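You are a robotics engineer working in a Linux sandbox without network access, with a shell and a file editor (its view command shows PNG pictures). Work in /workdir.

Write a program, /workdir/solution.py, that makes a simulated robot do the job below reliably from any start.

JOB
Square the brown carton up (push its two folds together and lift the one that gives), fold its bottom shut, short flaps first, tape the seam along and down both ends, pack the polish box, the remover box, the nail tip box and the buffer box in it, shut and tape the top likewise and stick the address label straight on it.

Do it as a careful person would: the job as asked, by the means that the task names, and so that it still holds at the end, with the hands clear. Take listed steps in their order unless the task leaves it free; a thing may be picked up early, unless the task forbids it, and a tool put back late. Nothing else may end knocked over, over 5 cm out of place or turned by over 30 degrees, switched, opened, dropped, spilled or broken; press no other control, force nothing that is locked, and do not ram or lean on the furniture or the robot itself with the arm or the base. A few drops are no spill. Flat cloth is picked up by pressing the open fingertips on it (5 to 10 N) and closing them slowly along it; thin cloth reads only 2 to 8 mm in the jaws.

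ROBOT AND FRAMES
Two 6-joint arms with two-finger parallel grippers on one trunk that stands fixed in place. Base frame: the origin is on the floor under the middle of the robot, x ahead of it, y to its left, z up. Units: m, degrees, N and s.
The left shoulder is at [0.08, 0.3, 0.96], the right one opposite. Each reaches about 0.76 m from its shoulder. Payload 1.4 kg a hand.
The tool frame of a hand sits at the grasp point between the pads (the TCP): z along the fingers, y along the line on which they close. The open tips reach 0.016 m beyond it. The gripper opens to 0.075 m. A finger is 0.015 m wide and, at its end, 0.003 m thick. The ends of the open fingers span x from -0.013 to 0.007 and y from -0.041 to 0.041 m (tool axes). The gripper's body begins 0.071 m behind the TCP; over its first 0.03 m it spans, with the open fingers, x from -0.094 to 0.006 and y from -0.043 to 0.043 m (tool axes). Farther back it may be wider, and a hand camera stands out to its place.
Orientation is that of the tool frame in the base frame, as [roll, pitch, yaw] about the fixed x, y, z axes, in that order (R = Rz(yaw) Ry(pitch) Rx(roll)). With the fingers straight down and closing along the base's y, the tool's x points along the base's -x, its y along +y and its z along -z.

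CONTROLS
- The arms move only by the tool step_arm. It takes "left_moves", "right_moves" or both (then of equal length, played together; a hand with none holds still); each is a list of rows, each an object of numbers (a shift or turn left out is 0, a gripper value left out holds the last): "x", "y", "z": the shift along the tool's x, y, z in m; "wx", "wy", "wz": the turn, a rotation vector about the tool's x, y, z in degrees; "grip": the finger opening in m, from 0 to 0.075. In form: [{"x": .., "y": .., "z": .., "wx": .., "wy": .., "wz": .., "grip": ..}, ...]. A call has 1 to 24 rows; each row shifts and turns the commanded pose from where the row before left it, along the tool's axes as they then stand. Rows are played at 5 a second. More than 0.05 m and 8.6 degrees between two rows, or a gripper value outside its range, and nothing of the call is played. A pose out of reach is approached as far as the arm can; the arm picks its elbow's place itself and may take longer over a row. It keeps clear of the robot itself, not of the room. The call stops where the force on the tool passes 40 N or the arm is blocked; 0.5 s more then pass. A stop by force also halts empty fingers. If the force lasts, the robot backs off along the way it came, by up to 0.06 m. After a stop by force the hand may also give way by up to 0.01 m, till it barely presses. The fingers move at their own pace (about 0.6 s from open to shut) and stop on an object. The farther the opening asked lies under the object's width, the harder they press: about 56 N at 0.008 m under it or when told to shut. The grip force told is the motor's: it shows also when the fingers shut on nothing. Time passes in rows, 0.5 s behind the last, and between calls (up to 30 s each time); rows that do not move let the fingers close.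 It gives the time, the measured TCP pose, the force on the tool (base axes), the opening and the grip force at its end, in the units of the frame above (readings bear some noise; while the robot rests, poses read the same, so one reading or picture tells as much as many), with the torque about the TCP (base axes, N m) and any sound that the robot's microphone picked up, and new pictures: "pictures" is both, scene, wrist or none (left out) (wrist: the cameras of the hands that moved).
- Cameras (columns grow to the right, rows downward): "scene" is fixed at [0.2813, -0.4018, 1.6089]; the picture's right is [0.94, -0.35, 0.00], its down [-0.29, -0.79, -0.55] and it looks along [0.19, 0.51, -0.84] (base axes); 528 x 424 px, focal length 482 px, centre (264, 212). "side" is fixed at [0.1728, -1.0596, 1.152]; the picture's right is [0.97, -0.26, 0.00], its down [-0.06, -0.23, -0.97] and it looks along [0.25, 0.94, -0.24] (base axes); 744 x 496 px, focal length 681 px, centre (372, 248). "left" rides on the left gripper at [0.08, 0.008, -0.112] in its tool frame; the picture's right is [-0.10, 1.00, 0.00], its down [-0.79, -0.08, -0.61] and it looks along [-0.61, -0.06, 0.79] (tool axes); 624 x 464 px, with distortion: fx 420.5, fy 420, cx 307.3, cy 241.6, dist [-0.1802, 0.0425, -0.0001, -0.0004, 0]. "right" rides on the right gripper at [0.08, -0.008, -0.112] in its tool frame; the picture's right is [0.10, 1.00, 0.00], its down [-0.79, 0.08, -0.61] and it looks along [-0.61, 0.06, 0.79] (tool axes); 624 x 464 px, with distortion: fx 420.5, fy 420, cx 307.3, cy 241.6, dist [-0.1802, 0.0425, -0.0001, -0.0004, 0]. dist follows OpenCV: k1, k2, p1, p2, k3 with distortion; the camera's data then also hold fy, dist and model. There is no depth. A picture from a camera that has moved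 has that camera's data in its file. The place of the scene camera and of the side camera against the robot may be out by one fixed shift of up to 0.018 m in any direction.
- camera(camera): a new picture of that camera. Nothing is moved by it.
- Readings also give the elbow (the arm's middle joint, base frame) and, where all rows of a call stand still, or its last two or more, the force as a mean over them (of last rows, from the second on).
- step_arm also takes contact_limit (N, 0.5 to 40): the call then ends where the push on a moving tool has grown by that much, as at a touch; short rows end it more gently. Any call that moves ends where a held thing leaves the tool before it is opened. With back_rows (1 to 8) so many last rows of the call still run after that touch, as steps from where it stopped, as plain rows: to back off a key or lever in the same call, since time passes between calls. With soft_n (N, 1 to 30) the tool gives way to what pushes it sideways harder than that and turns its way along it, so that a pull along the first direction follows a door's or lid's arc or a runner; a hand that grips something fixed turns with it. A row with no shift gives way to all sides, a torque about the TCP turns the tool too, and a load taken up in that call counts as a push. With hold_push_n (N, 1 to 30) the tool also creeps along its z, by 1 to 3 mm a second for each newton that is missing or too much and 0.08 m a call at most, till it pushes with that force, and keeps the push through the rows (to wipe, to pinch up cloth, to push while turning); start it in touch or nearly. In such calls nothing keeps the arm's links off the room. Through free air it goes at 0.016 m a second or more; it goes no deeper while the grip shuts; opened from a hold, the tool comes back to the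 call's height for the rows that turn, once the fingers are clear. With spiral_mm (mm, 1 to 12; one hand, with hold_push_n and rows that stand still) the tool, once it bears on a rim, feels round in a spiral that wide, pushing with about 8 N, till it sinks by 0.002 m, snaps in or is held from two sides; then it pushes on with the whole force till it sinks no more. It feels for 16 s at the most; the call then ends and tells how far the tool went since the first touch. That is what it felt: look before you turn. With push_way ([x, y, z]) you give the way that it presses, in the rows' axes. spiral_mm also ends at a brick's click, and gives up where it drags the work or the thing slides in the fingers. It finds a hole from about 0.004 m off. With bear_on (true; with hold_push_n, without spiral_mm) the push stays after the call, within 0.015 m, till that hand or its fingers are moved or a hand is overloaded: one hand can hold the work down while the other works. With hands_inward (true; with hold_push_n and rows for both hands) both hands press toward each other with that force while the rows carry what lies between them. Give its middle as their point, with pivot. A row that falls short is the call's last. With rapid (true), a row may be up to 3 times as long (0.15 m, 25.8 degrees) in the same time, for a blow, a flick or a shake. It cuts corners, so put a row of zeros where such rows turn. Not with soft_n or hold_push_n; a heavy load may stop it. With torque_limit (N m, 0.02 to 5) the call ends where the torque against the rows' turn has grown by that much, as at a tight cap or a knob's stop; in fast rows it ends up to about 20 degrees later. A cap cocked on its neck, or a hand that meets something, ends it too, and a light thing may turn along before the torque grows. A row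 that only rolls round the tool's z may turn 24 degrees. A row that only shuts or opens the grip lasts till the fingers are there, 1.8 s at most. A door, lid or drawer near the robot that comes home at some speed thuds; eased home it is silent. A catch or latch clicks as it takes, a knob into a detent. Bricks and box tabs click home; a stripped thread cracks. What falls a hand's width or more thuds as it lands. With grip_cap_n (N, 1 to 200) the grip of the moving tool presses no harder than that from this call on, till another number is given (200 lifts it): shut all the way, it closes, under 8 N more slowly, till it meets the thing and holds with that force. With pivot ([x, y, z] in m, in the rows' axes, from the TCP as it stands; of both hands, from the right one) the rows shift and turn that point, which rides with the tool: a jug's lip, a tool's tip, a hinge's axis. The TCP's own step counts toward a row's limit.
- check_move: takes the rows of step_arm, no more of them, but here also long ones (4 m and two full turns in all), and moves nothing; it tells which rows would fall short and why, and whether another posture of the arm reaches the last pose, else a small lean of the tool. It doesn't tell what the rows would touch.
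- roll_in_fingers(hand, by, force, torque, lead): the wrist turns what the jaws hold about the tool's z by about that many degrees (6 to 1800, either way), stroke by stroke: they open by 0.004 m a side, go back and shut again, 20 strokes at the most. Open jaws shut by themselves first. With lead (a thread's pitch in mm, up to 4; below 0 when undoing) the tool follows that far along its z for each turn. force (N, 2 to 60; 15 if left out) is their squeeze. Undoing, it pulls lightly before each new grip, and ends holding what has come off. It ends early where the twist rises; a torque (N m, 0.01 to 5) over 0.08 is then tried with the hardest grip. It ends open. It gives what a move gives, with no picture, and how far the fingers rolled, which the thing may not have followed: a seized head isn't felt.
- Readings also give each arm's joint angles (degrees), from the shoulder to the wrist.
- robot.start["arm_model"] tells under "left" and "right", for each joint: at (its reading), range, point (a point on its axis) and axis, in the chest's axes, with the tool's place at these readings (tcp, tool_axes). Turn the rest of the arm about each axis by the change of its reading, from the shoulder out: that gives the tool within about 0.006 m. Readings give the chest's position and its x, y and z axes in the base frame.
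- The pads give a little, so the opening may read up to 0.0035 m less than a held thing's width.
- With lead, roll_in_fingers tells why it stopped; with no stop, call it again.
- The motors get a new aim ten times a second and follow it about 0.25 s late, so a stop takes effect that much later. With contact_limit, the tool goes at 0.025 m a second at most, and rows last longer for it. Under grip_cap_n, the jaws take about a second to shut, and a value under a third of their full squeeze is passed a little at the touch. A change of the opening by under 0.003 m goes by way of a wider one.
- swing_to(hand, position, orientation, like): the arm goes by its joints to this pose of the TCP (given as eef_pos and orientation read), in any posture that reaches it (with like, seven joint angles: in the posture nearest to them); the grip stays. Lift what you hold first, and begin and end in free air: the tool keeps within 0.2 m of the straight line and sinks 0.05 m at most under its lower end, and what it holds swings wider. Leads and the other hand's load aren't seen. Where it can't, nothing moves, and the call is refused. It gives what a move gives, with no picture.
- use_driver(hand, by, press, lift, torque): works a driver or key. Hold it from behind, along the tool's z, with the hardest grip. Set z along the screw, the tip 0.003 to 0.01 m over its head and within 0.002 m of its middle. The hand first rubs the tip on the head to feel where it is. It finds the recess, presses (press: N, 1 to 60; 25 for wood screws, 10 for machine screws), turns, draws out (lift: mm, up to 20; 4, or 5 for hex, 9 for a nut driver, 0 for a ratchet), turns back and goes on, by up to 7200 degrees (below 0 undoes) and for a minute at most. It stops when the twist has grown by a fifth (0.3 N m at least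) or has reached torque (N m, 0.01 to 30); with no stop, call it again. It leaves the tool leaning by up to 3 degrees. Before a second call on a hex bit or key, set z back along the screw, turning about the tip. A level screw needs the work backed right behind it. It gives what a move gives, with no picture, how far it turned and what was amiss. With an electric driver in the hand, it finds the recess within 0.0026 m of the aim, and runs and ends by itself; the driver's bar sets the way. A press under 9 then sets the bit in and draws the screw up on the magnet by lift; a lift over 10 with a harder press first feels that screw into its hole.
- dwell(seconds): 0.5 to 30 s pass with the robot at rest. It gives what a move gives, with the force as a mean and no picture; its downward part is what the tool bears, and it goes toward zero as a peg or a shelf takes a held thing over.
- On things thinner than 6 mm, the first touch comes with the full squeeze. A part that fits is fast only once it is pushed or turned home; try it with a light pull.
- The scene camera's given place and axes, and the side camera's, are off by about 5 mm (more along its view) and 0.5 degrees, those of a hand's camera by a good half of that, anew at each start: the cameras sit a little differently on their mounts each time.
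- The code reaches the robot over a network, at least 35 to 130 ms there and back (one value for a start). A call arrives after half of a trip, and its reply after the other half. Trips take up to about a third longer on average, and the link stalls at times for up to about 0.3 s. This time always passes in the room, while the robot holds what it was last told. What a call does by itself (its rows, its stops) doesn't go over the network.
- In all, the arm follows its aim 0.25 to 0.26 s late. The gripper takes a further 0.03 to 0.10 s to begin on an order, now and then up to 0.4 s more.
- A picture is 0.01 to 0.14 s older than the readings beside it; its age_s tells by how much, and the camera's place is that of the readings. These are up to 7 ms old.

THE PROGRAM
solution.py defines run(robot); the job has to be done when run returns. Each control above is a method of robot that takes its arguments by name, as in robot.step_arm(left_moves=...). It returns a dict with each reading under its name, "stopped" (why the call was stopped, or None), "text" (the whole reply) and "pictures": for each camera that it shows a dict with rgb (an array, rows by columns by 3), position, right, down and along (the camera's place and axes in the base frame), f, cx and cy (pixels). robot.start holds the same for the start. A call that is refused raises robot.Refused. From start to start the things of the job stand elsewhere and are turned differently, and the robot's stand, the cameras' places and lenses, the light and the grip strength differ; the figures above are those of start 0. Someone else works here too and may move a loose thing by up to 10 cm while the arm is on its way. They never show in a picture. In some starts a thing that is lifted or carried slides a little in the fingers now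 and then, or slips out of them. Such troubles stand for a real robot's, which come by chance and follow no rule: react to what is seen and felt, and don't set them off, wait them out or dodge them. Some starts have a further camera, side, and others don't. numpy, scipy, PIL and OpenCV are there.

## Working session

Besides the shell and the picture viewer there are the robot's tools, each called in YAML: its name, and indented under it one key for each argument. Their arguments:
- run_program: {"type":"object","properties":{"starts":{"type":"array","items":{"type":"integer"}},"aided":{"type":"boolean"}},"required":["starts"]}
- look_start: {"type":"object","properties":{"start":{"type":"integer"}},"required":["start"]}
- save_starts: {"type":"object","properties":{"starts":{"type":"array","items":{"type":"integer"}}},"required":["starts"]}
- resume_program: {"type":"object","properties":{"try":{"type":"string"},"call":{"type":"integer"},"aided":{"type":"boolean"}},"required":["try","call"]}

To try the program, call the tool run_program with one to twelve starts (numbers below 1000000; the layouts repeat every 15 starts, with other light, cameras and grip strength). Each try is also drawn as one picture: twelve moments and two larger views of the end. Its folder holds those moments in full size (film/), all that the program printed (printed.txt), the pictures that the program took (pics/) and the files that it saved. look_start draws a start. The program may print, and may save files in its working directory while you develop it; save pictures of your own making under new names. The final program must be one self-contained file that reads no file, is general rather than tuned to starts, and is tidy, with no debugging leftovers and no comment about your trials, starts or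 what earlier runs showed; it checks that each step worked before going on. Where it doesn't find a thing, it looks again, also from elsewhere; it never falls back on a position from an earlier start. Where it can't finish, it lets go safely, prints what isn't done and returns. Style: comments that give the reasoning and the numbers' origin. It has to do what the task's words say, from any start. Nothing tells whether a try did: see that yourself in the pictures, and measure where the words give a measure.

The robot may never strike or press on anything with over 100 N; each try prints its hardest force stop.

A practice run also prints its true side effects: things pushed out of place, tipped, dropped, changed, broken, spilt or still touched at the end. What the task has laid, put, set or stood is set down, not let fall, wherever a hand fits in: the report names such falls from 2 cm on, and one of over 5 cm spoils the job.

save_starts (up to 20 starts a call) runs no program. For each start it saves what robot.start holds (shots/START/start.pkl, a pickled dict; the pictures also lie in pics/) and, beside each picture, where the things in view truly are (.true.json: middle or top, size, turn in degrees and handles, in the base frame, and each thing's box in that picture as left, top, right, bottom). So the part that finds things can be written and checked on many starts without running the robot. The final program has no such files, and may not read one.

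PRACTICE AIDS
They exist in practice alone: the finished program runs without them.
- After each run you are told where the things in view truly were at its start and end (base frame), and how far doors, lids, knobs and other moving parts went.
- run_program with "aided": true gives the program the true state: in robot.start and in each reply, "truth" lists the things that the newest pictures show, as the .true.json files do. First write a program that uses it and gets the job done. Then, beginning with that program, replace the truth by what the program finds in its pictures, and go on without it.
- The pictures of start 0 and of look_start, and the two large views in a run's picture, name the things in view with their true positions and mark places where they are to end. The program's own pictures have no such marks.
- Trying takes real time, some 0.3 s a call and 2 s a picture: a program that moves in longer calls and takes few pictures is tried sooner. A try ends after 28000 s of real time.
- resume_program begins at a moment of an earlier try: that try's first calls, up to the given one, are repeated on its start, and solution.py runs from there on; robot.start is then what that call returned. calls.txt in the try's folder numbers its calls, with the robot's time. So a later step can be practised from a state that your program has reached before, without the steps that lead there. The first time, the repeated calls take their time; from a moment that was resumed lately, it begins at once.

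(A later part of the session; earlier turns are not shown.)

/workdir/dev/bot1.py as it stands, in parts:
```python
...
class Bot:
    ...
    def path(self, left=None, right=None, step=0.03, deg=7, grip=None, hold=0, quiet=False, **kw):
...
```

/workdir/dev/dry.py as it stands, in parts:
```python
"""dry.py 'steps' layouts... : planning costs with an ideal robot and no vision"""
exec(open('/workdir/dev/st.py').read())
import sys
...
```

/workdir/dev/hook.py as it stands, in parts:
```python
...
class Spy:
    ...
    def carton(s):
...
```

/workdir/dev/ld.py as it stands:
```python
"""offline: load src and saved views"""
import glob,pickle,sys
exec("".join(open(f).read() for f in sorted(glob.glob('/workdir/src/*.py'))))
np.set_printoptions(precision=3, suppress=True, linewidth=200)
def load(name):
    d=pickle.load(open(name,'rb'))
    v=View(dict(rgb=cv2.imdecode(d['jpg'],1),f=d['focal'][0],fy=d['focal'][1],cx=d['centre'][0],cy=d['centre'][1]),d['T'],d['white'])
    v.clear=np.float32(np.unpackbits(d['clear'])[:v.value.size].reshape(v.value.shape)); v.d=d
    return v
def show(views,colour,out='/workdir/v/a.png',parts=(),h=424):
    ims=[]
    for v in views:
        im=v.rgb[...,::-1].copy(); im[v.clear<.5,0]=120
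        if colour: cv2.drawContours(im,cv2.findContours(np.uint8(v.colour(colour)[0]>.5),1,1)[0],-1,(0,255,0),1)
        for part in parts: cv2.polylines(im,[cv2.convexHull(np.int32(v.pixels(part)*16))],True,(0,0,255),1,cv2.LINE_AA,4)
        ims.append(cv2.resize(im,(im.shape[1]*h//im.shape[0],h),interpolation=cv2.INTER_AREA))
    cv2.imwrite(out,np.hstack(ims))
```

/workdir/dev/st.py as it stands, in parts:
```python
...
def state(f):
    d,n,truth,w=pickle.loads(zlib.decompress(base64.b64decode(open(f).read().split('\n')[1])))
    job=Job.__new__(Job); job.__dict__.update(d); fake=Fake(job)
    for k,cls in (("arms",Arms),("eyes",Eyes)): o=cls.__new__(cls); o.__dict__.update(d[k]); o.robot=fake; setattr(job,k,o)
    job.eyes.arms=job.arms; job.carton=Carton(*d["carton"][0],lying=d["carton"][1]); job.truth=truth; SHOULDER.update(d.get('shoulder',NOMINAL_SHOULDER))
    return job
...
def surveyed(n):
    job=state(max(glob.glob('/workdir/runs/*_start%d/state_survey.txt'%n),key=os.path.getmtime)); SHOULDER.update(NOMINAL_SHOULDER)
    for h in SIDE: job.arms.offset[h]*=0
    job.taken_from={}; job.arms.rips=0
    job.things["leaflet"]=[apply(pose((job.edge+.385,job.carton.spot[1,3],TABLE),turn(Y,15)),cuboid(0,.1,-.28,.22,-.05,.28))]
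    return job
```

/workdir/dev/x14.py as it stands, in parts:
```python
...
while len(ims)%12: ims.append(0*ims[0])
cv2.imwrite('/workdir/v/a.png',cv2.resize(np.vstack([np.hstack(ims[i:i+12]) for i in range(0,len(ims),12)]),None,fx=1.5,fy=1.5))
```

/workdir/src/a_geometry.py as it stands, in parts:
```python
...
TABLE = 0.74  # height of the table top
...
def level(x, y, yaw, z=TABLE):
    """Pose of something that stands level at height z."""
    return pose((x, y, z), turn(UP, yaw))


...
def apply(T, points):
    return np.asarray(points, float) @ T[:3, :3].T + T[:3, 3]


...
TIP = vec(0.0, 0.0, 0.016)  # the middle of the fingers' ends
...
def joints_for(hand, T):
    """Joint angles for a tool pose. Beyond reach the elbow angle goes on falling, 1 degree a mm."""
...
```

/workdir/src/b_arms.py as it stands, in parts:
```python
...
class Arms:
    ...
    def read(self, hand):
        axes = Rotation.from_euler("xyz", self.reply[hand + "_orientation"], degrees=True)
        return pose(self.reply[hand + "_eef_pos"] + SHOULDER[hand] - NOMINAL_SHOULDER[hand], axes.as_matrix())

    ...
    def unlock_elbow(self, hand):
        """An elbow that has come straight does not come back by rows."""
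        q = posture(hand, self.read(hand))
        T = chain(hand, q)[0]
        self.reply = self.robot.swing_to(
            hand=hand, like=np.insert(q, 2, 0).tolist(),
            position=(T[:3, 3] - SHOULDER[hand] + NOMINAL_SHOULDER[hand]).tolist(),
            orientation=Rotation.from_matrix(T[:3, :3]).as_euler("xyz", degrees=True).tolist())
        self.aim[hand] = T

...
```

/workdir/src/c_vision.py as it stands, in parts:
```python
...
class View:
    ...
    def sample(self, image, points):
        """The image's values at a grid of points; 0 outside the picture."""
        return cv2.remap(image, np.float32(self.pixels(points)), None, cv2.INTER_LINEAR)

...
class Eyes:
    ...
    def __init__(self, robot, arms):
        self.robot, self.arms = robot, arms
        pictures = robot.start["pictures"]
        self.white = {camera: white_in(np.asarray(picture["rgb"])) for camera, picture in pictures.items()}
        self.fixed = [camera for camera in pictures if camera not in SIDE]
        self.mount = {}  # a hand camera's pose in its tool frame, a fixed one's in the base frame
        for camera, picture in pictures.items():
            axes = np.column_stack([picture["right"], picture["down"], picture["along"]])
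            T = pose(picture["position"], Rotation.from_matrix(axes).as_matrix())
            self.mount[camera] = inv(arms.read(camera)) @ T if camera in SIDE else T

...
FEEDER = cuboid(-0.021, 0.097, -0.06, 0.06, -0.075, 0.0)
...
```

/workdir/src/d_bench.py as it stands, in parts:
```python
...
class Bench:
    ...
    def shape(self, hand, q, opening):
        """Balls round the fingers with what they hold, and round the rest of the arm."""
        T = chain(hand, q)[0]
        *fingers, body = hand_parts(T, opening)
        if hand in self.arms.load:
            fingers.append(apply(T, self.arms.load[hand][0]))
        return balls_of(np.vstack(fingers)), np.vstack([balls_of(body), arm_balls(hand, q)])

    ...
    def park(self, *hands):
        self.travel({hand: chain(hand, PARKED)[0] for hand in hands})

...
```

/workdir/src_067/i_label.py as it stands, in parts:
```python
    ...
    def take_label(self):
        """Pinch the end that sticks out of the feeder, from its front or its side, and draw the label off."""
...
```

```bash
cd /workdir; cat > /tmp/w2.py <<'E'
exec(open('/workdir/dev/st.py').read())
ims=[]
for n in range(15):
    st=pickle.load(open('/workdir/shots/%d/start.pkl'%n,'rb')); p=st['pictures']['scene']
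    xs=np.linspace(1.3,0.0,325); ys=np.linspace(1.1,-0.5,400); P=np.stack([*np.meshgrid(xs,ys,indexing='ij'),np.full((325,400),TABLE)],-1)-np.array(p['position'])
    z=P@np.array(p['along']); u=P@np.array(p['right'])/z*p['f']+p['cx']; v=P@np.array(p['down'])/z*p['f']+p['cy']
    im=cv2.remap(np.ascontiguousarray(p['rgb']),u.astype('f4'),v.astype('f4'),cv2.INTER_LINEAR)
    for y in (0,.3,.4,.5,.6,.7,.8,.9):
        c=int((1.1-y)/1.6*399); cv2.line(im,(c,300),(c,325),(255,0,0),1); cv2.putText(im,'%d'%(y*10),(c-4,296),0,.4,(255,0,0),1)
    cv2.putText(im,str(n),(5,15),0,.5,(255,255,0),1); ims.append(im)
cv2.imwrite('/workdir/v/a.png',np.vstack([np.hstack(ims[i:i+5]) for i in (0,5,10)])[...,::-1])
E
python3 /tmp/w2.py
```

```text
(no output)
```

View /workdir/v/a.png

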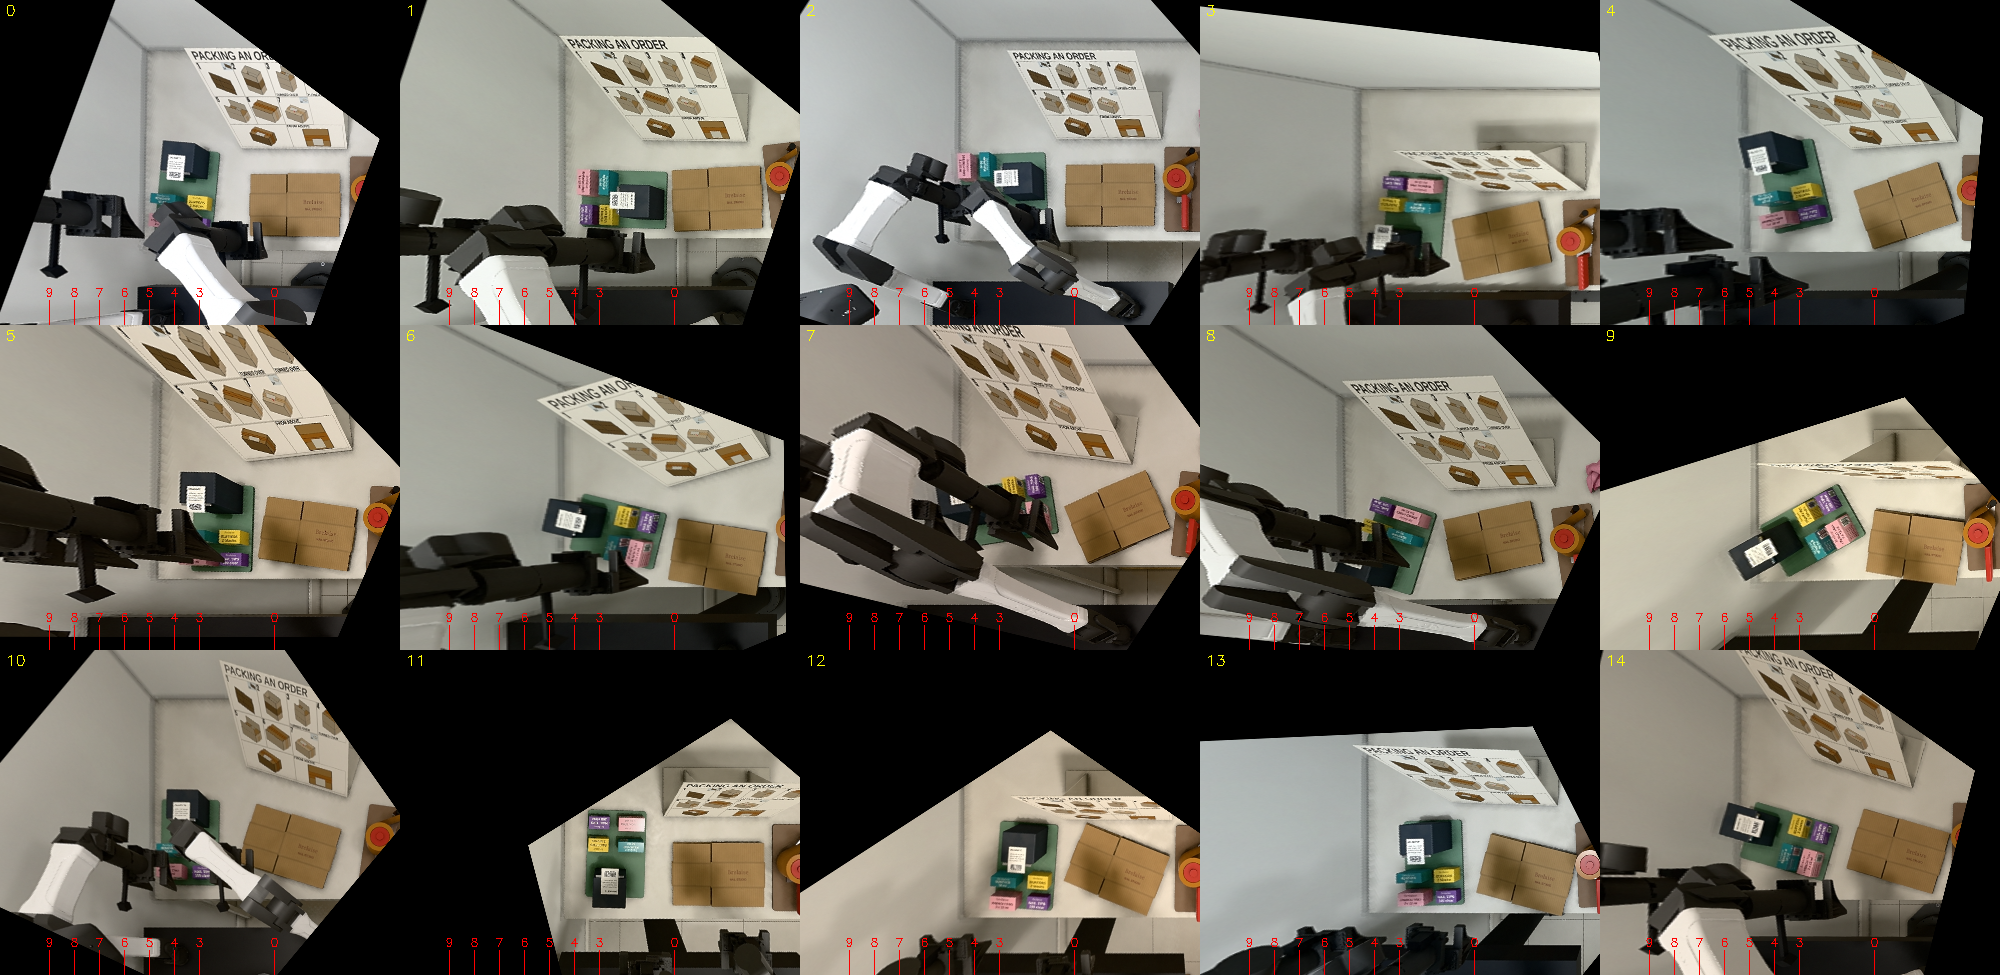

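```bash
cd /workdir; grep -n "^47[678]" runs/072_start2/calls.txt | cut -c1-300; grep -n "#47[678]" runs/072_start2/log.txt | cut -c1-500; cat dev/harness.py 2>/dev/null | head -90 | cut -c1-260; ls dev
```

```text
476:476 1022.9 s step_arm
477:477 1024.6 s step_arm
478:478 1026.6 s step_arm
586:#476 t1023 follow:820<travel:810 L[.585 .207 1.003] e[-3 0 -4] F[3 0 0] w74 
587:#477 t1025 follow:821<travel:810 L[.54 .238 1.049] e[4 -24 228] F[-1 -1 0] w30 STOP stopped in row 6 (left hand): the arm was blocked (forearm on something outside); the comm 
589:#478 t1027 follow:821<travel:814 L[.553 .239 1.023] e[18 -22 202] F[-1 -1 -1] w30 STOP stopped in row 5 (left hand): the arm was blocked; the commanded pose is now the measured 
all.py
all.sh
base.py
bot0.py
bot1.py
build.py
cal.py
cam.py
col.py
colours.py
crop.py
dry.py
dry.sh
e1.py
e10.py
e11.py
e12.py
e13.py
e14.py
e15.py
e16.py
e17.py
e18.py
e19.py
e2.py
e3.py
e4.py
e5.py
e6.py
e7.py
e8.py
e9.py
ed.py
f.sh
fit0.py
gun.py
guns.json
hook.py
last.sh
lay.py
ld.py
lg.sh
mk.sh
mont.py
new.sh
off.py
st.py
tr.py
tri.sh
x1.py
x10.py
x11.py
x12.py
x13.py
x14.py
x2.py
x3.py
x4.py
x5.py
x6.py
x7.py
x8.py
x9.py
```

```bash
cd /workdir; cat dev/hook.py | cut -c1-330; cat dev/build.py | cut -c1-260
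```

```text
# ======================= development harness =======================
import pickle, base64, sys, time, traceback, zlib
np.set_printoptions(precision=3, suppress=True, linewidth=200)
LOG = open("log.txt", "w")
def log(*a): print(*a, file=LOG); LOG.flush()
def where():
    f = sys._getframe(1); out = []
    while f:
        if isinstance(f.f_locals.get("self"), Bench) and f.f_code.co_name[0] != "<" and not f.f_code.co_name.startswith("_"): out.append("%s:%d" % (f.f_code.co_name, f.f_lineno))
        f = f.f_back
    return "<".join(out[:2])
class Spy:
    def __init__(s, robot):
        s.robot, s.start, s.Refused, s.n, s.truth, s.t = robot, robot.start, robot.Refused, 0, {}, 0
        s.note(robot.start)
    def note(s, r):
        s.t = r.get("time", s.t)
        for t in r.get("truth") or []: s.truth[t["name"]] = dict(t, n=s.n)
    def carton(s):
        model = {"left wall": (0, .107, 0), "right wall": (0, -.107, 0), "back wall": (0, 0, .077), "": (0, 0, -.077)}
        piv = {"%s %s flap" % (a, e): (k * x, y, z) for e, k in (("top", 1), ("bottom", -1)) for a, x, y, z in (("left", .0445, .107, 0), ("right", .0445, -.107, 0), ("front", .048, 0, -.077), ("back", .048, 0, .077))}
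        A, B, txt = [], [], []
        fresh = {n[13:]: t for n, t in s.truth.items() if n.startswith("brown carton") and t["n"] >= s.moved}
        w = [t["now"] if "back" not in n else 180 - t["now"] for n, t in fresh.items() if n.endswith("wall")]
        if w: s.w = w[0]
        for n, t in sorted(fresh.items(), key=lambda kv: kv[0].split()[::-1]):
            if n in model: A.append(model[n]); B.append(t["centre"])
            if n in piv: A.append(piv[n]); B.append(t["pivot"]); txt.append("%s%s%.0f" % (n[0], n.split()[1][0].upper(), t["now"]))
        if len(A) < 3: return None, " ".join(txt)
        A, B = np.array(A), np.array(B); A = np.column_stack([A[:, 0], A[:, 1] - A[:, 2] * cos(s.w) * .974, A[:, 2] * sin(s.w)])
        import warnings; warnings.simplefilter("ignore")
        R = Rotation.align_vectors(B - B.mean(0), A - A.mean(0))[0].as_matrix(); K = pose(B.mean(0) - R @ A.mean(0), R)
        return K, "C%s y%.0f p%.0f r%.0f w%.0f %s" % (K[:3, 3], atan(-K[0, 1], K[1, 1]), atan(-K[2, 0], K[2, 2]), math.degrees(math.asin(K[2, 1])), s.w, " ".join(txt))
    moved, w = 0, 2
    def gun(s, job, stance):
        rim = job.carton.rim; G = job.arms.at("right") @ inv(job.hold); want = apply(inv(rim) @ stance["right"] @ inv(job.hold), ROLLER); g = s.truth["red tape gun"]
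        h = vec(*g["handles"][0])
        a, b, K = apply(inv(G), h), apply(inv(G), g["centre"]) - (.094, .017, 0), s.carton()[0]
        log("   roller off", np.int32(1000 * (apply(inv(rim) @ G, ROLLER) - want)), "true", None if K is None else np.int32(1000 * (apply(inv(rim) @ G, ROLLER + a + 2.5 * (b - a) * (0, 1, 1)) - want - apply(inv(job.carton.frame), K[:3, 3]))), "" if g["n"] == s.n else "stale")
    def step_arm(s, **k):
        r = s.robot.step_arm(**k); s.n += 1; s.moved = s.n; s.note(r); a = s.job.arms; a.reply = r; txt = ""
        for h in SIDE:
            if h + "_moves" in k: txt += " %s%s e%s F%s w%.0f" % (h[0].upper(), a.tip(h, pose()), np.int32(np.round((a.read(h) - a.aim[h])[:3, 3] * 1000)), np.int32(np.round(r[h + "_ft_force"])), r[h + "_gripper_width"] * 1000)
        g = s.truth.get("red tape gun")
        if re.search("take_gun|put_gun|measure_hold", where()) and g and g["n"] == s.n and .015 < r["right_gripper_width"] < .03:
            T = inv(a.at("right") @ pose(TIP)); h = apply(T, g["handles"][0]); d = unit((apply(T, g["centre"]) - h) * (1, 0, 1))
            txt += " G(%.0f %.0f %.0f a%.0f)" % (-1000 * h @ d, -1000 * h[1], -1000 * h @ np.cross(d, Y), -atan(d[0], d[2]))
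        c = s.carton()[1]; same = c == getattr(s, "last", ""); s.last = c
        log(re.sub(r"\[ +", "[", re.sub(r"\b0\.", ".", re.sub(" +", " ", "#%d t%.0f %s%s %s %s %s" % (s.n, s.t, where(), txt, "" if same else "| " + c, "STOP " + r["stopped"][:90] if r["stopped"] else "", " ".join(l[:130] for l in r["text"].split("\n") if re.search("out of reach|sound|heard|thud|click", l[:60])))))))
        for name, cam in SNAP:
            if name in where() and cam in s.job.eyes.mount: s.camera(camera=cam)
        return r
    def camera(s, **k):
        r = s.robot.camera(**k); s.n += 1; s.note(r); return r
    def __getattr__(s, name):
        def call(**k):
            r = getattr(s.robot, name)(**k); s.n += 1; s.note(r); return r
        return call
_fit, _search, _view = Fit.__init__, search, Eyes.view
def _fit2(self, views, colour, model, guess, spread):
    t0 = time.process_time(); _fit(self, views, colour, model, guess, spread); SPY.fits = SPY.__dict__.get("fits", 0) + 1
    name = {"red": "red tape gun", "white": "address label", **{c: n for n, (c, _) in BOXES.items()}}.get(colour); t = SPY.truth.get(name, {})
    log("   fit%d %s %s m%.2f %s %.1fs true %s" % (SPY.fits, where(), colour, self.match, " ".join(("%.3f" if abs(sp) < .2 else "%.1f") % v for v, sp in zip(self.values, spread) if sp), time.process_time() - t0,
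        SPY.carton()[1] if colour == "card" else (t.get("handles", [t.get("centre")])[0], t.get("yaw"))))
    ims = []
    for v in views:
        im = v.rgb[..., ::-1].copy(); im[v.clear < .5, 0] = 120
        cv2.drawContours(im, cv2.findContours(np.uint8(v.colour(colour)[0] > .5), 1, 1)[0], -1, (0, 255, 0), 1)
        for part in model(self.values): cv2.polylines(im, [cv2.convexHull(np.int32(v.pixels(part) * 16))], True, (0, 0, 255), 1, cv2.LINE_AA, 4)
        ims.append(cv2.resize(im, (im.shape[1] * 424 // im.shape[0], 424), interpolation=cv2.INTER_AREA))
    cv2.imwrite("fit%03d.jpg" % SPY.fits, np.hstack(ims))
    pickle.dump(dict(views=[v.name for v in views], colour=colour, guess=guess, spread=spread, values=self.values), open("fit%03d.pkl" % SPY.fits, "wb"))
def _view2(self, camera):
    v = _view(self, camera); v.name = "view%03d_%s.pkl" % (SPY.n, camera)
    pickle.dump(dict(jpg=cv2.imencode(".png", v.rgb)[1], T=v.T, focal=v.focal, centre=v.centre, clear=np.packbits(v.clear > .5), white=self.white[camera], truth=SPY.truth, K=SPY.carton()[0], at={h: self.arms.at(h) for h in SIDE}), open(v.name, "wb"))
    return v
def search(cost, *ranges):
    t0 = time.process_time(); p = _search(cost, *ranges); c = cost(*p)
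    if c > .3 or "look_at" not in where(): log("   search %s %s cost %.2f%s %.1fs" % (where(), " ".join("%.3g" % v for v in p), c, " !!" * int(c > 1.5), time.process_time() - t0))
    return p
Fit.__init__, Eyes.view = _fit2, _view2
Trouble.__init__ = lambda s, why: log("TROUBLE", where(), why[:100])
def run(robot):
    global SPY
    SPY = Spy(robot)
    if STATE:
        job, SPY.n, SPY.truth, SPY.w = pickle.loads(zlib.decompress(base64.b64decode(STATE))); d = job; job = Job.__new__(Job); job.__dict__.update(d)
        for k, cls in (("arms", Arms), ("eyes", Eyes)): o = cls.__new__(cls); o.__dict__.update(d[k]); o.robot = SPY; setattr(job, k, o)
        fresh = Job(SPY if "pictures" in robot.start and robot.start["pictures"] else SPY)
        for a, b in ((job, fresh), (job.arms, fresh.arms)): a.__dict__ = {**b.__dict__, **a.__dict__}
        SHOULDER.update(d.get('shoulder', {}))
        job.eyes.arms = job.arms; job.carton = Carton(*d["carton"][0], lying=d["carton"][1])
    else: job = Job(SPY)
    SPY.job = job
    try:
        for step in STEPS:
            log("== %s (call %d)" % (step, SPY.n)); exec(step if "(" in step else "job.%s()" % step, globals(), dict(job=job))
            d = dict(job.__dict__, shoulder=dict(SHOULDER), carton=(job.carton.values, job.carton.lying))
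            for k in ("arms", "eyes"): d[k] = {a: b for a, b in d[k].__dict__.items() if a not in ("robot", "arms")}
            d["arms"]["reply"] = {k: v for k, v in job.arms.reply.items() if k not in ("pictures", "truth", "text")}
            open("state_%s.txt" % re.sub(r"\W", "", step), "w").write("%d\n%s" % (SPY.n, base64.b64encode(zlib.compress(pickle.dumps((d, SPY.n, SPY.truth, SPY.w)))).decode()))
    except Exception as e:
        log(traceback.format_exc()[-700:]); print("FAILED", step, repr(e)[:100])
    print(SPY.carton()[1])
#!/usr/bin/env python3
"""build.py 'step;step' [state file] [snap=name:cam,..] [extra=file]  |  build.py final"""
import sys,glob,py_compile
src="".join(open(f).read() for f in sorted(glob.glob('/workdir/src/*.py')))
if sys.argv[1]=='final': src=''.join(l for l in src.splitlines(True) if not l.rstrip().endswith('# DEV'))
else:
    state,snap,extra=None,[],''
    for a in sys.argv[2:]:
        if a.startswith('snap='): snap=[tuple(x.split(':')) for x in a[5:].split(',')]
        elif a.startswith('extra='): extra=open(a[6:]).read()
        else: n,state=open(a).read().split('\n'); print('resume at call',n)
    src+=open('/workdir/dev/hook.py').read()+extra+"\nSTEPS=%r\nSNAP=%r\nSTATE=%r\n"%(sys.argv[1].split(';'),snap,state)
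open('/workdir/solution.py','w').write(src); py_compile.compile('/workdir/solution.py',doraise=True)
```

```bash
cd /workdir; cat > /tmp/w3.py <<'E'
exec(open('/workdir/dev/st.py').read())
job=state('/workdir/runs/072_start2/state_jobtape_seam.txt'); job.eyes.views=lambda *a:[None]
def fl(spot,views):
    job.places['label']=level(.558,.194,-87.9,.821); job.things['feeder']=[apply(job.places['label'],FEEDER)]; return 1
job.find_label=fl
F=job.follow
def follow(st,grip,speed):
    if grip=={'left':.03}:
        for s in st:
            q=joints_for('left',s['left']); f,a=job.shape('left',q,.03); i=np.argmax(a[:,1]+a[:,3]); print(np.round(apply(s['left'],TIP),3),np.round(q),i,'%.3f'%(a[i,1]+a[i,3]),np.round(a[i],2))
        raise SystemExit
    F(st,grip,speed)
job.follow=follow
job.park('right'); job.take_label()
E
python3 /tmp/w3.py
```

```text
[0.501 0.168 0.921] [14. 44. 54. 71. 90. 35.] 17 0.328 [0.11 0.29 1.   0.04]
[0.517 0.164 0.921] [12. 43. 57. 65. 85. 38.] 17 0.330 [0.11 0.29 1.   0.04]
[0.532 0.162 0.924] [10. 42. 60. 59. 80. 40.] 17 0.332 [0.11 0.3  1.   0.04]
[0.547 0.163 0.929] [ 8. 41. 63. 53. 75. 43.] 17 0.334 [0.11 0.3  1.   0.04]
[0.56  0.164 0.937] [ 5. 39. 66. 47. 70. 45.] 25 0.338 [0.24 0.29 1.17 0.05]
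[0.571 0.168 0.946] [ 3. 38. 69. 42. 65. 47.] 25 0.345 [0.24 0.29 1.17 0.05]
[0.58  0.173 0.957] [ 1. 37. 72. 36. 60. 50.] 25 0.351 [0.23 0.3  1.17 0.05]
[0.587 0.18  0.969] [-1. 36. 75. 30. 55. 52.] 25 0.358 [0.23 0.31 1.18 0.05]
[0.591 0.188 0.982] [-3. 35. 78. 24. 50. 55.] 15 0.372 [0.57 0.33 1.13 0.04]
[0.591 0.197 0.995] [-5. 34. 81. 18. 45. 57.] 15 0.391 [0.56 0.35 1.13 0.04]
[0.589 0.207 1.008] [-7. 33. 84. 12. 40. 59.] 15 0.408 [0.55 0.37 1.13 0.04]
[0.584 0.218 1.021] [-9. 32. 87.  6. 35. 62.] 15 0.425 [0.54 0.38 1.13 0.04]
[0.576 0.229 1.033] [-11.  31.  90.   1.  30.  64.] 15 0.442 [0.53 0.4  1.13 0.04]
[0.564 0.24  1.044] [-13.  29.  93.  -5.  25.  67.] 15 0.457 [0.52 0.42 1.13 0.04]
[0.551 0.251 1.053] [-15.  28.  96. -11.  20.  69.] 15 0.472 [0.51 0.43 1.13 0.04]
[0.535 0.262 1.061] [-17.  27.  99. -17.  15.  72.] 15 0.486 [0.49 0.44 1.13 0.04]
[0.544 0.265 1.027] [-17.  32.  99. -23.  15.  72.] 15 0.489 [0.5  0.45 1.1  0.04]
[0.55  0.267 0.992] [-17.  37. 100. -28.  15.  72.] 15 0.491 [0.51 0.45 1.06 0.04]
[0.553 0.268 0.957] [-17.  42. 101. -34.  15.  72.] 15 0.492 [0.51 0.45 1.03 0.04]
[0.553 0.267 0.923] [-17.  48. 101. -40.  15.  72.] 15 0.492 [0.51 0.45 1.   0.04]
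[0.55  0.266 0.888] [-17.  53. 102. -45.  15.  72.] 15 0.491 [0.51 0.45 0.96 0.04]
[0.544 0.265 0.854] [-17.  58. 102. -51.  15.  72.] 15 0.489 [0.5  0.45 0.93 0.04]
[0.535 0.262 0.821] [-17.  63. 103. -56.  15.  72.] 15 0.486 [0.49 0.44 0.89 0.04]
```

```bash
cd /workdir; sed -n 1,110p src/c_vision.py
```

```text
# ---------------------------------------------------------------------------------------------
# Seeing. Things are told by colour and placed by fitting a model's outline to that colour.
# ---------------------------------------------------------------------------------------------

# Hue, its half range, and the saturations between which a pixel comes to count, once white is white.
COLOURS = {"pink": (-12, 21, 0.1, 0.22), "red": (4, 13, 0.25, 0.55), "yellow": (54, 9, 0.35, 0.55),
           "green": (134, 28, 0.08, 0.2), "teal": (181, 15, 0.3, 0.55), "purple": (270, 26, 0.12, 0.34),
           "card": (36, 10, 0.14, 0.34), "tape": (33, 7, 0.45, 0.6)}
EYE = vec(0.08, 0.0, -0.112)  # a hand's camera in its tool frame


def ramp(value, start, end):
    return np.clip((value - start) / (end - start), 0, 1)


def white_in(rgb):
    """The colour of the bright, nearly grey pixels: table and walls."""
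    pixels = cv2.blur(rgb, (5, 5)).reshape(-1, 3)[::5].astype(float)
    pale = pixels[(pixels.max(axis=1) < 250) & (pixels.min(axis=1) > 0.6 * pixels.max(axis=1))]
    return np.median(pale[pale.sum(axis=1) >= np.percentile(pale.sum(axis=1), 70)], axis=0)


class View:
    """An undistorted picture, its camera's pose T, and which of its pixels the robot leaves clear."""

    def __init__(self, picture, T, white):
        self.T = T
        self.focal = vec(picture["f"], picture.get("fy", picture["f"]))
        self.centre = vec(picture["cx"], picture["cy"])
        lens = np.vstack([np.column_stack([np.diag(self.focal), self.centre]), UP])
        self.rgb = cv2.undistort(np.asarray(picture["rgb"]), lens, vec(*picture.get("dist", [0] * 5)))
        even = cv2.GaussianBlur(np.float32(self.rgb / white), (0, 0), 0.8)
        self.hue, self.saturation, self.value = cv2.split(cv2.cvtColor(even, cv2.COLOR_RGB2HSV))
        self.clear = np.ones_like(self.value)

    def pixels(self, points):
        local = apply(inv(self.T), points)
        return local[..., :2] / np.maximum(local[..., 2:], 0.005) * self.focal + self.centre

    def sample(self, image, points):
        """The image's values at a grid of points; 0 outside the picture."""
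        return cv2.remap(image, np.float32(self.pixels(points)), None, cv2.INTER_LINEAR)

    def draw(self, parts, corner=(0, 0), zoom=1.0, size=None):
        """The silhouette of convex parts, in the whole picture or in a zoomed window on it."""
        canvas = np.zeros(size[::-1] if size else self.value.shape, np.uint8)
        for part in parts:
            outline = np.int32(np.round((self.pixels(part) - corner) * zoom * 16))
            cv2.fillConvexPoly(canvas, cv2.convexHull(outline), 1, cv2.LINE_8, 4)
        return np.float32(canvas)

    def hide(self, parts, margin):
        """Leave out the pixels that show these parts, or anything within a margin of them."""
        rim = drum(0, 0, 1, 0, 0)[::4] @ self.T[:3, :3].T
        self.clear *= 1 - self.draw([(part[:, None] + room * rim).reshape(-1, 3)
                                     for part, room in zip(parts, np.broadcast_to(margin, len(parts)))
                                     if apply(inv(self.T), part)[:, 2].max() > 0.02])

    def colour(self, name):
        """For each pixel, how much it has a colour, and how much it counts."""
        if name == "white":  # the label, whose print is closed over
            paper = ramp(self.value, 0.45, 0.7) * ramp(self.saturation, 0.24, 0.16)
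            return self.filled(paper), self.clear
        hue, spread, faint, full = COLOURS[name]
        has = (ramp(np.abs(wrap(self.hue - hue)), spread + 2, spread - 2)
               * ramp(self.saturation, faint, full) * (self.value > 0.1))
        if name == "green":  # the board, with all that stands on it
            solid = cv2.morphologyEx(np.uint8(has * self.clear > 0.5), cv2.MORPH_OPEN, np.ones((2, 2)))
            _, patches = cv2.connectedComponents(cv2.dilate(solid, np.ones((9, 9))))
            largest = np.bincount(patches.ravel(), solid.ravel()).argmax()
            points = cv2.findNonZero(solid * (patches == largest))
            return (has if points is None else cv2.fillConvexPoly(0 * has, cv2.convexHull(points), 1)), self.clear
        if name not in ("card", "tape"):
            return (has if name == "red" else self.filled(has)), self.clear
        # Shaded card grows yellower as it grows richer; tape and the gun's board stay redder.
        cardlike = ramp(self.hue - 16 * self.saturation, 23.5, 25.5)
        if name == "tape":
            return has * (1 - cardlike), self.clear
        taped = has * (1 - cardlike) * (self.saturation > 0.55)
        dark = (self.value < 0.33) & (cv2.blur(has * cardlike, (9, 9)) < 0.8)  # may well be in front of it
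        return has * cardlike, self.clear * (1 - cv2.dilate(np.uint8(dark), np.ones((3, 3)))) * (1 - taped)

    @staticmethod
    def filled(has):
        """The same patches without the holes that print leaves in them."""
        solid = cv2.morphologyEx(np.uint8(has > 0.5), cv2.MORPH_CLOSE, np.ones((5, 5)))
        outlines = cv2.findContours(solid, cv2.RETR_EXTERNAL, cv2.CHAIN_APPROX_SIMPLE)[0]
        return np.maximum(has, cv2.erode(cv2.drawContours(solid, outlines, -1, 1, -1), np.ones((3, 3))))


def locate(views, colour, size, near, reach, yaws):
    """The level rectangle of a size that best shows a colour within reach of a point, or None."""
    colours = [view.colour(colour) for view in views]
    cell = max(min(size) / 12, reach / 70)
    steps = np.arange(-reach - max(size), reach + max(size), cell)
    grid = np.stack([*np.meshgrid(steps, steps), np.zeros((len(steps),) * 2)], axis=2)
    best, most = None, 0.25  # what is seen to match must outweigh what doesn't by this share
    for yaw in yaws:
        points = apply(level(near[0], near[1], yaw, near[2]), grid)
        votes = sum(view.sample((2 * has - 1) * counts, points) for view, (has, counts) in zip(views, colours))
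        voters = sum(view.sample(counts, points) for view, (_, counts) in zip(views, colours))
        score = cv2.blur(votes / np.maximum(voters, 1), (round(size[0] / cell), round(size[1] / cell)))
        score = cv2.GaussianBlur(score, (0, 0), 1) * (np.linalg.norm(grid, axis=2) < reach)
        if score.max() > most:
            x, y, z = points.reshape(-1, 3)[score.argmax()]
            best, most = level(x, y, yaw, z), score.max()
    return best
```

```bash
cd /workdir; cat dev/ld.py | cut -c1-250; cat > /tmp/w4.py <<'E'
exec(open('/workdir/dev/st.py').read())
def wall_foot(views, edge, ys):
    grid = np.array([[(x, y, TABLE) for x in edge + np.arange(0.02, 0.5, 0.005)] for y in ys])
    score=0
    for view in views:
        plain = view.sample(np.float32(view.clear * (view.value > 0.3) * (view.saturation < 0.2)), grid) > 0.99
        bright = view.sample(view.value, grid)
        step=(bright[:-3] - bright[3:]) * (plain[3:] & plain[:-3])
        score=score+np.clip(step,-.04,.04).mean(axis=1)
    return score
true=[.52,.44,.47,.46,.49,.46,.44,.45,.51,.46,.53,.44,.44,.43,.53]
for n in range(15):
  for f in sorted(glob.glob('/workdir/runs/*_start%d/state_survey.txt'%n),key=os.path.getmtime)[-2:]:
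    job=state(f); d=os.path.dirname(f); N=int(open(f).readline())
    fs=[g for g in sorted(glob.glob(d+'/view*.pkl')) if int(g.split('view')[1][:3])<=N]
    sc=[g for g in fs if 'scene' in g][-1]; lf=[g for g in fs[fs.index(sc):] if 'left' in g]
    ys=job.carton.spot[1,3]+np.arange(.55,.69,.004); out=''
    for vs in ([sc],lf,[sc]+lf):
        s=wall_foot([load(g)[0] if isinstance(load(g),tuple) else load(g) for g in vs],job.edge,ys); i=s.argmax(); far=np.abs(np.arange(len(s))-i)>5
        out+='  %.3f (%.0f/%.0f min %.0f)'%(ys[i+2],1000*s[i],1000*s[far].max(),1000*s.min())
    print(n,true[n],out,len(lf))
E
python3 /tmp/w4.py
```

```text
"""offline: load src and saved views"""
import glob,pickle,sys
exec("".join(open(f).read() for f in sorted(glob.glob('/workdir/src/*.py'))))
np.set_printoptions(precision=3, suppress=True, linewidth=200)
def load(name):
    d=pickle.load(open(name,'rb'))
    v=View(dict(rgb=cv2.imdecode(d['jpg'],1),f=d['focal'][0],fy=d['focal'][1],cx=d['centre'][0],cy=d['centre'][1]),d['T'],d['white'])
    v.clear=np.float32(np.unpackbits(d['clear'])[:v.value.size].reshape(v.value.shape)); v.d=d
    return v
def show(views,colour,out='/workdir/v/a.png',parts=(),h=424):
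    ims=[]
    for v in views:
        im=v.rgb[...,::-1].copy(); im[v.clear<.5,0]=120
        if colour: cv2.drawContours(im,cv2.findContours(np.uint8(v.colour(colour)[0]>.5),1,1)[0],-1,(0,255,0),1)
        for part in parts: cv2.polylines(im,[cv2.convexHull(np.int32(v.pixels(part)*16))],True,(0,0,255),1,cv2.LINE_AA,4)
        ims.append(cv2.resize(im,(im.shape[1]*h//im.shape[0],h),interpolation=cv2.INTER_AREA))
    cv2.imwrite(out,np.hstack(ims))
0 0.52   0.513 (37/21 min -40)  0.533 (89/37 min -85)  0.517 (99/29 min -124) 3
0 0.52   0.513 (36/-3 min -40)  0.537 (77/43 min -77)  0.517 (84/24 min -106) 3
1 0.44   0.432 (26/22 min -28)  0.420 (84/3 min -57)  0.420 (105/25 min -84) 3
1 0.44   0.439 (26/21 min -37)  0.419 (83/31 min -54)  0.419 (103/55 min -84) 3
2 0.47   0.455 (20/18 min -38)  0.423 (27/26 min -80)  0.423 (41/12 min -62) 3
2 0.47   0.453 (20/18 min -37)  0.437 (36/30 min -80)  0.437 (54/27 min -64) 3
3 0.46   0.458 (38/17 min -38)  0.438 (40/9 min -38)  0.438 (56/6 min -40) 4
3 0.46   0.456 (37/15 min -37)  0.436 (99/23 min -103)  0.436 (115/17 min -66) 6
4 0.49   0.494 (26/10 min -29)  0.494 (55/50 min -55)  0.494 (81/60 min -56) 2
4 0.49   0.493 (24/8 min -28)  0.469 (78/40 min -66)  0.485 (93/37 min -43) 3
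5 0.46   0.458 (11/10 min -9)  0.426 (55/49 min -45)  0.426 (63/59 min -36) 3
5 0.46   0.455 (11/10 min -9)  0.427 (57/49 min -44)  0.427 (66/59 min -36) 3
6 0.44   0.449 (23/22 min -24)  0.429 (40/0 min -39)  0.429 (56/10 min -37) 2
6 0.44   0.449 (24/22 min -23)  0.429 (50/25 min -32)  0.429 (65/33 min -38) 3
7 0.45   0.460 (13/9 min -16)  0.412 (32/5 min -30)  0.432 (35/23 min -19) 3
7 0.45   0.449 (17/4 min -16)  0.441 (46/36 min -44)  0.441 (56/40 min -42) 3
8 0.51   0.502 (6/4 min -3)  0.494 (129/64 min -141)  0.494 (130/65 min -138) 9
8 0.51   0.505 (5/4 min -3)  0.465 (105/78 min -100)  0.465 (109/78 min -96) 9
9 0.46   0.470 (25/17 min -28)  0.446 (61/37 min -54)  0.446 (78/44 min -58) 3
9 0.46   0.470 (25/17 min -28)  0.442 (62/47 min -55)  0.442 (79/52 min -41) 3
10 0.53   0.536 (4/0 min -40)  0.540 (23/8 min -78)  0.540 (27/6 min -107) 3
10 0.53   0.536 (5/-0 min -40)  0.544 (22/8 min -78)  0.544 (24/3 min -117) 3
11 0.44   0.423 (30/29 min -28)  0.411 (117/51 min -110)  0.431 (142/107 min -112) 8
11 0.44   0.418 (30/29 min -28)  0.410 (118/61 min -112)  0.430 (145/106 min -111) 8
12 0.44   0.437 (40/34 min -40)  0.413 (60/46 min -35)  0.417 (98/58 min -59) 3
12 0.44   0.435 (40/31 min -40)  0.419 (65/47 min -43)  0.419 (105/87 min -77) 3
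13 0.43   0.417 (40/32 min -40)  0.417 (53/8 min -24)  0.417 (93/22 min -53) 3
14 0.53   0.516 (25/21 min -28)  0.540 (32/21 min -44)  0.540 (52/46 min -69) 3
```

```bash
cd /workdir; cat > /tmp/w5.py <<'E'
exec(open('/workdir/dev/st.py').read())
true=[.52,.44,.47,.46,.49,.46,.44,.45,.51,.46,.53,.44,.44,.43,.53]; ims=[]
for n in (0,2,5,7,8,9,11,12):
    f=sorted(glob.glob('/workdir/runs/*_start%d/state_survey.txt'%n),key=os.path.getmtime)[-1]
    job=state(f); d=os.path.dirname(f); N=int(open(f).readline())
    fs=[g for g in sorted(glob.glob(d+'/view*.pkl')) if int(g.split('view')[1][:3])<=N]
    sc=[g for g in fs if 'scene' in g][-1]; lf=[g for g in fs[fs.index(sc):] if 'left' in g]
    grid = np.array([[(x, y, TABLE) for x in job.edge + np.arange(0.0, 0.5, 0.002)] for y in true[n]+np.arange(.1,-.1,-.002)])
    row=[]
    for g in [sc]+lf[:2]:
        v=load(g); im=v.sample(v.rgb,grid); im=np.uint8(np.clip((im.astype(float)-100)*2,0,255)); im[50,:20]=(255,0,0); row.append(im)
    ims.append(np.hstack(row))
cv2.imwrite('/workdir/v/a.png',np.hstack([np.vstack(ims[:4]),np.vstack(ims[4:])])[...,::-1])
E
python3 /tmp/w5.py
```

```text
(no output)
```

View /workdir/v/a.png

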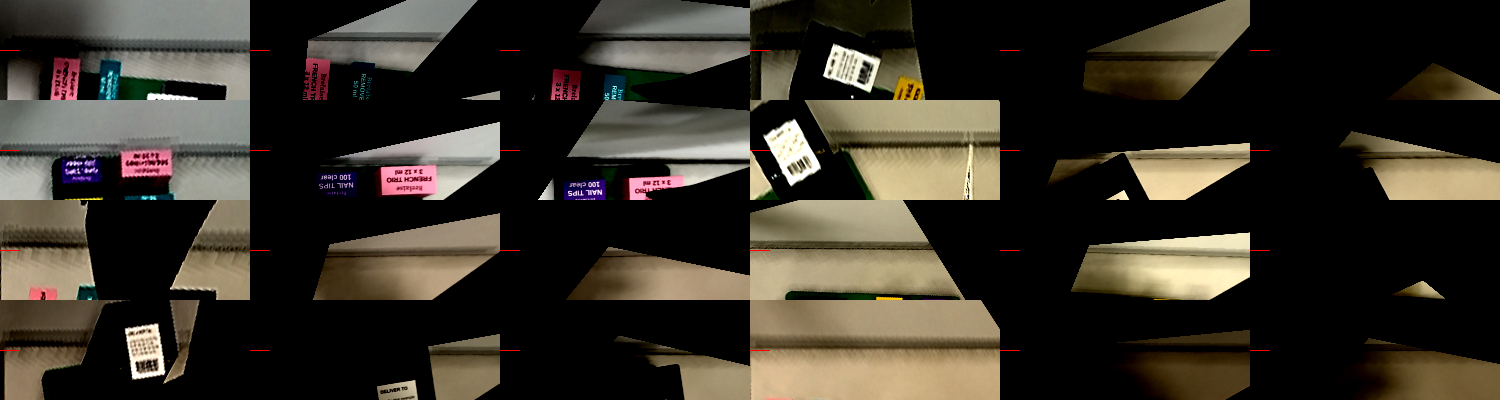

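```bash
cd /workdir; python3 - <<'E'
s=open('/tmp/w4.py').read()
s=s.replace("step=(bright[:-3] - bright[3:]) * (plain[3:] & plain[:-3])","step=(bright[:-8] + bright[8:] - 2*bright[4:-4]) * (plain[8:] & plain[:-8] & plain[4:-4])").replace("-.04,.04","-.1,.1").replace("ys[i+2]","ys[i+4]").replace("np.arange(.55,.69,.004)","np.arange(.55,.70,.004)").replace("[-2:]:","[-1:]:").replace("0.02, 0.5,","0.0, 0.6,")
open('/tmp/w4.py','w').write(s)
E
python3 /tmp/w4.py
```

```text
0 0.52   0.529 (88/3 min -95)  0.545 (174/8 min -173)  0.541 (124/16 min -229) 3
1 0.44   0.451 (71/-1 min -92)  0.443 (131/-0 min -117)  0.443 (200/-1 min -142) 3
2 0.47   0.461 (61/-1 min -74)  0.453 (91/44 min -155)  0.453 (97/35 min -97) 3
3 0.46   0.464 (90/2 min -69)  0.448 (206/7 min -192)  0.448 (147/3 min -103) 6
4 0.49   0.517 (61/1 min -46)  0.493 (156/1 min -145)  0.497 (130/7 min -147) 3
5 0.46   0.467 (38/7 min -28)  0.451 (98/-1 min -79)  0.455 (95/-0 min -91) 3
6 0.44   0.461 (54/-5 min -59)  0.433 (58/-1 min -58)  0.445 (64/4 min -81) 3
7 0.45   0.457 (36/2 min -32)  0.445 (107/-0 min -77)  0.453 (85/-1 min -78) 3
8 0.51   0.509 (5/1 min -8)  0.497 (183/5 min -144)  0.497 (181/6 min -143) 9
9 0.46   0.470 (55/8 min -58)  0.442 (106/-3 min -94)  0.442 (92/19 min -101) 3
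10 0.53   0.544 (4/3 min -95)  0.556 (51/16 min -171)  0.556 (53/18 min -198) 3
11 0.44   0.442 (59/22 min -60)  0.434 (258/4 min -204)  0.438 (212/21 min -207) 8
12 0.44   0.447 (86/-1 min -84)  0.439 (113/-0 min -123)  0.443 (194/-2 min -171) 3
13 0.43   0.433 (100/-1 min -100)  0.441 (34/-1 min -85)  0.441 (133/-2 min -143) 3
14 0.53   0.556 (62/11 min -73)  0.548 (104/8 min -87)  0.548 (159/1 min -134) 3
```

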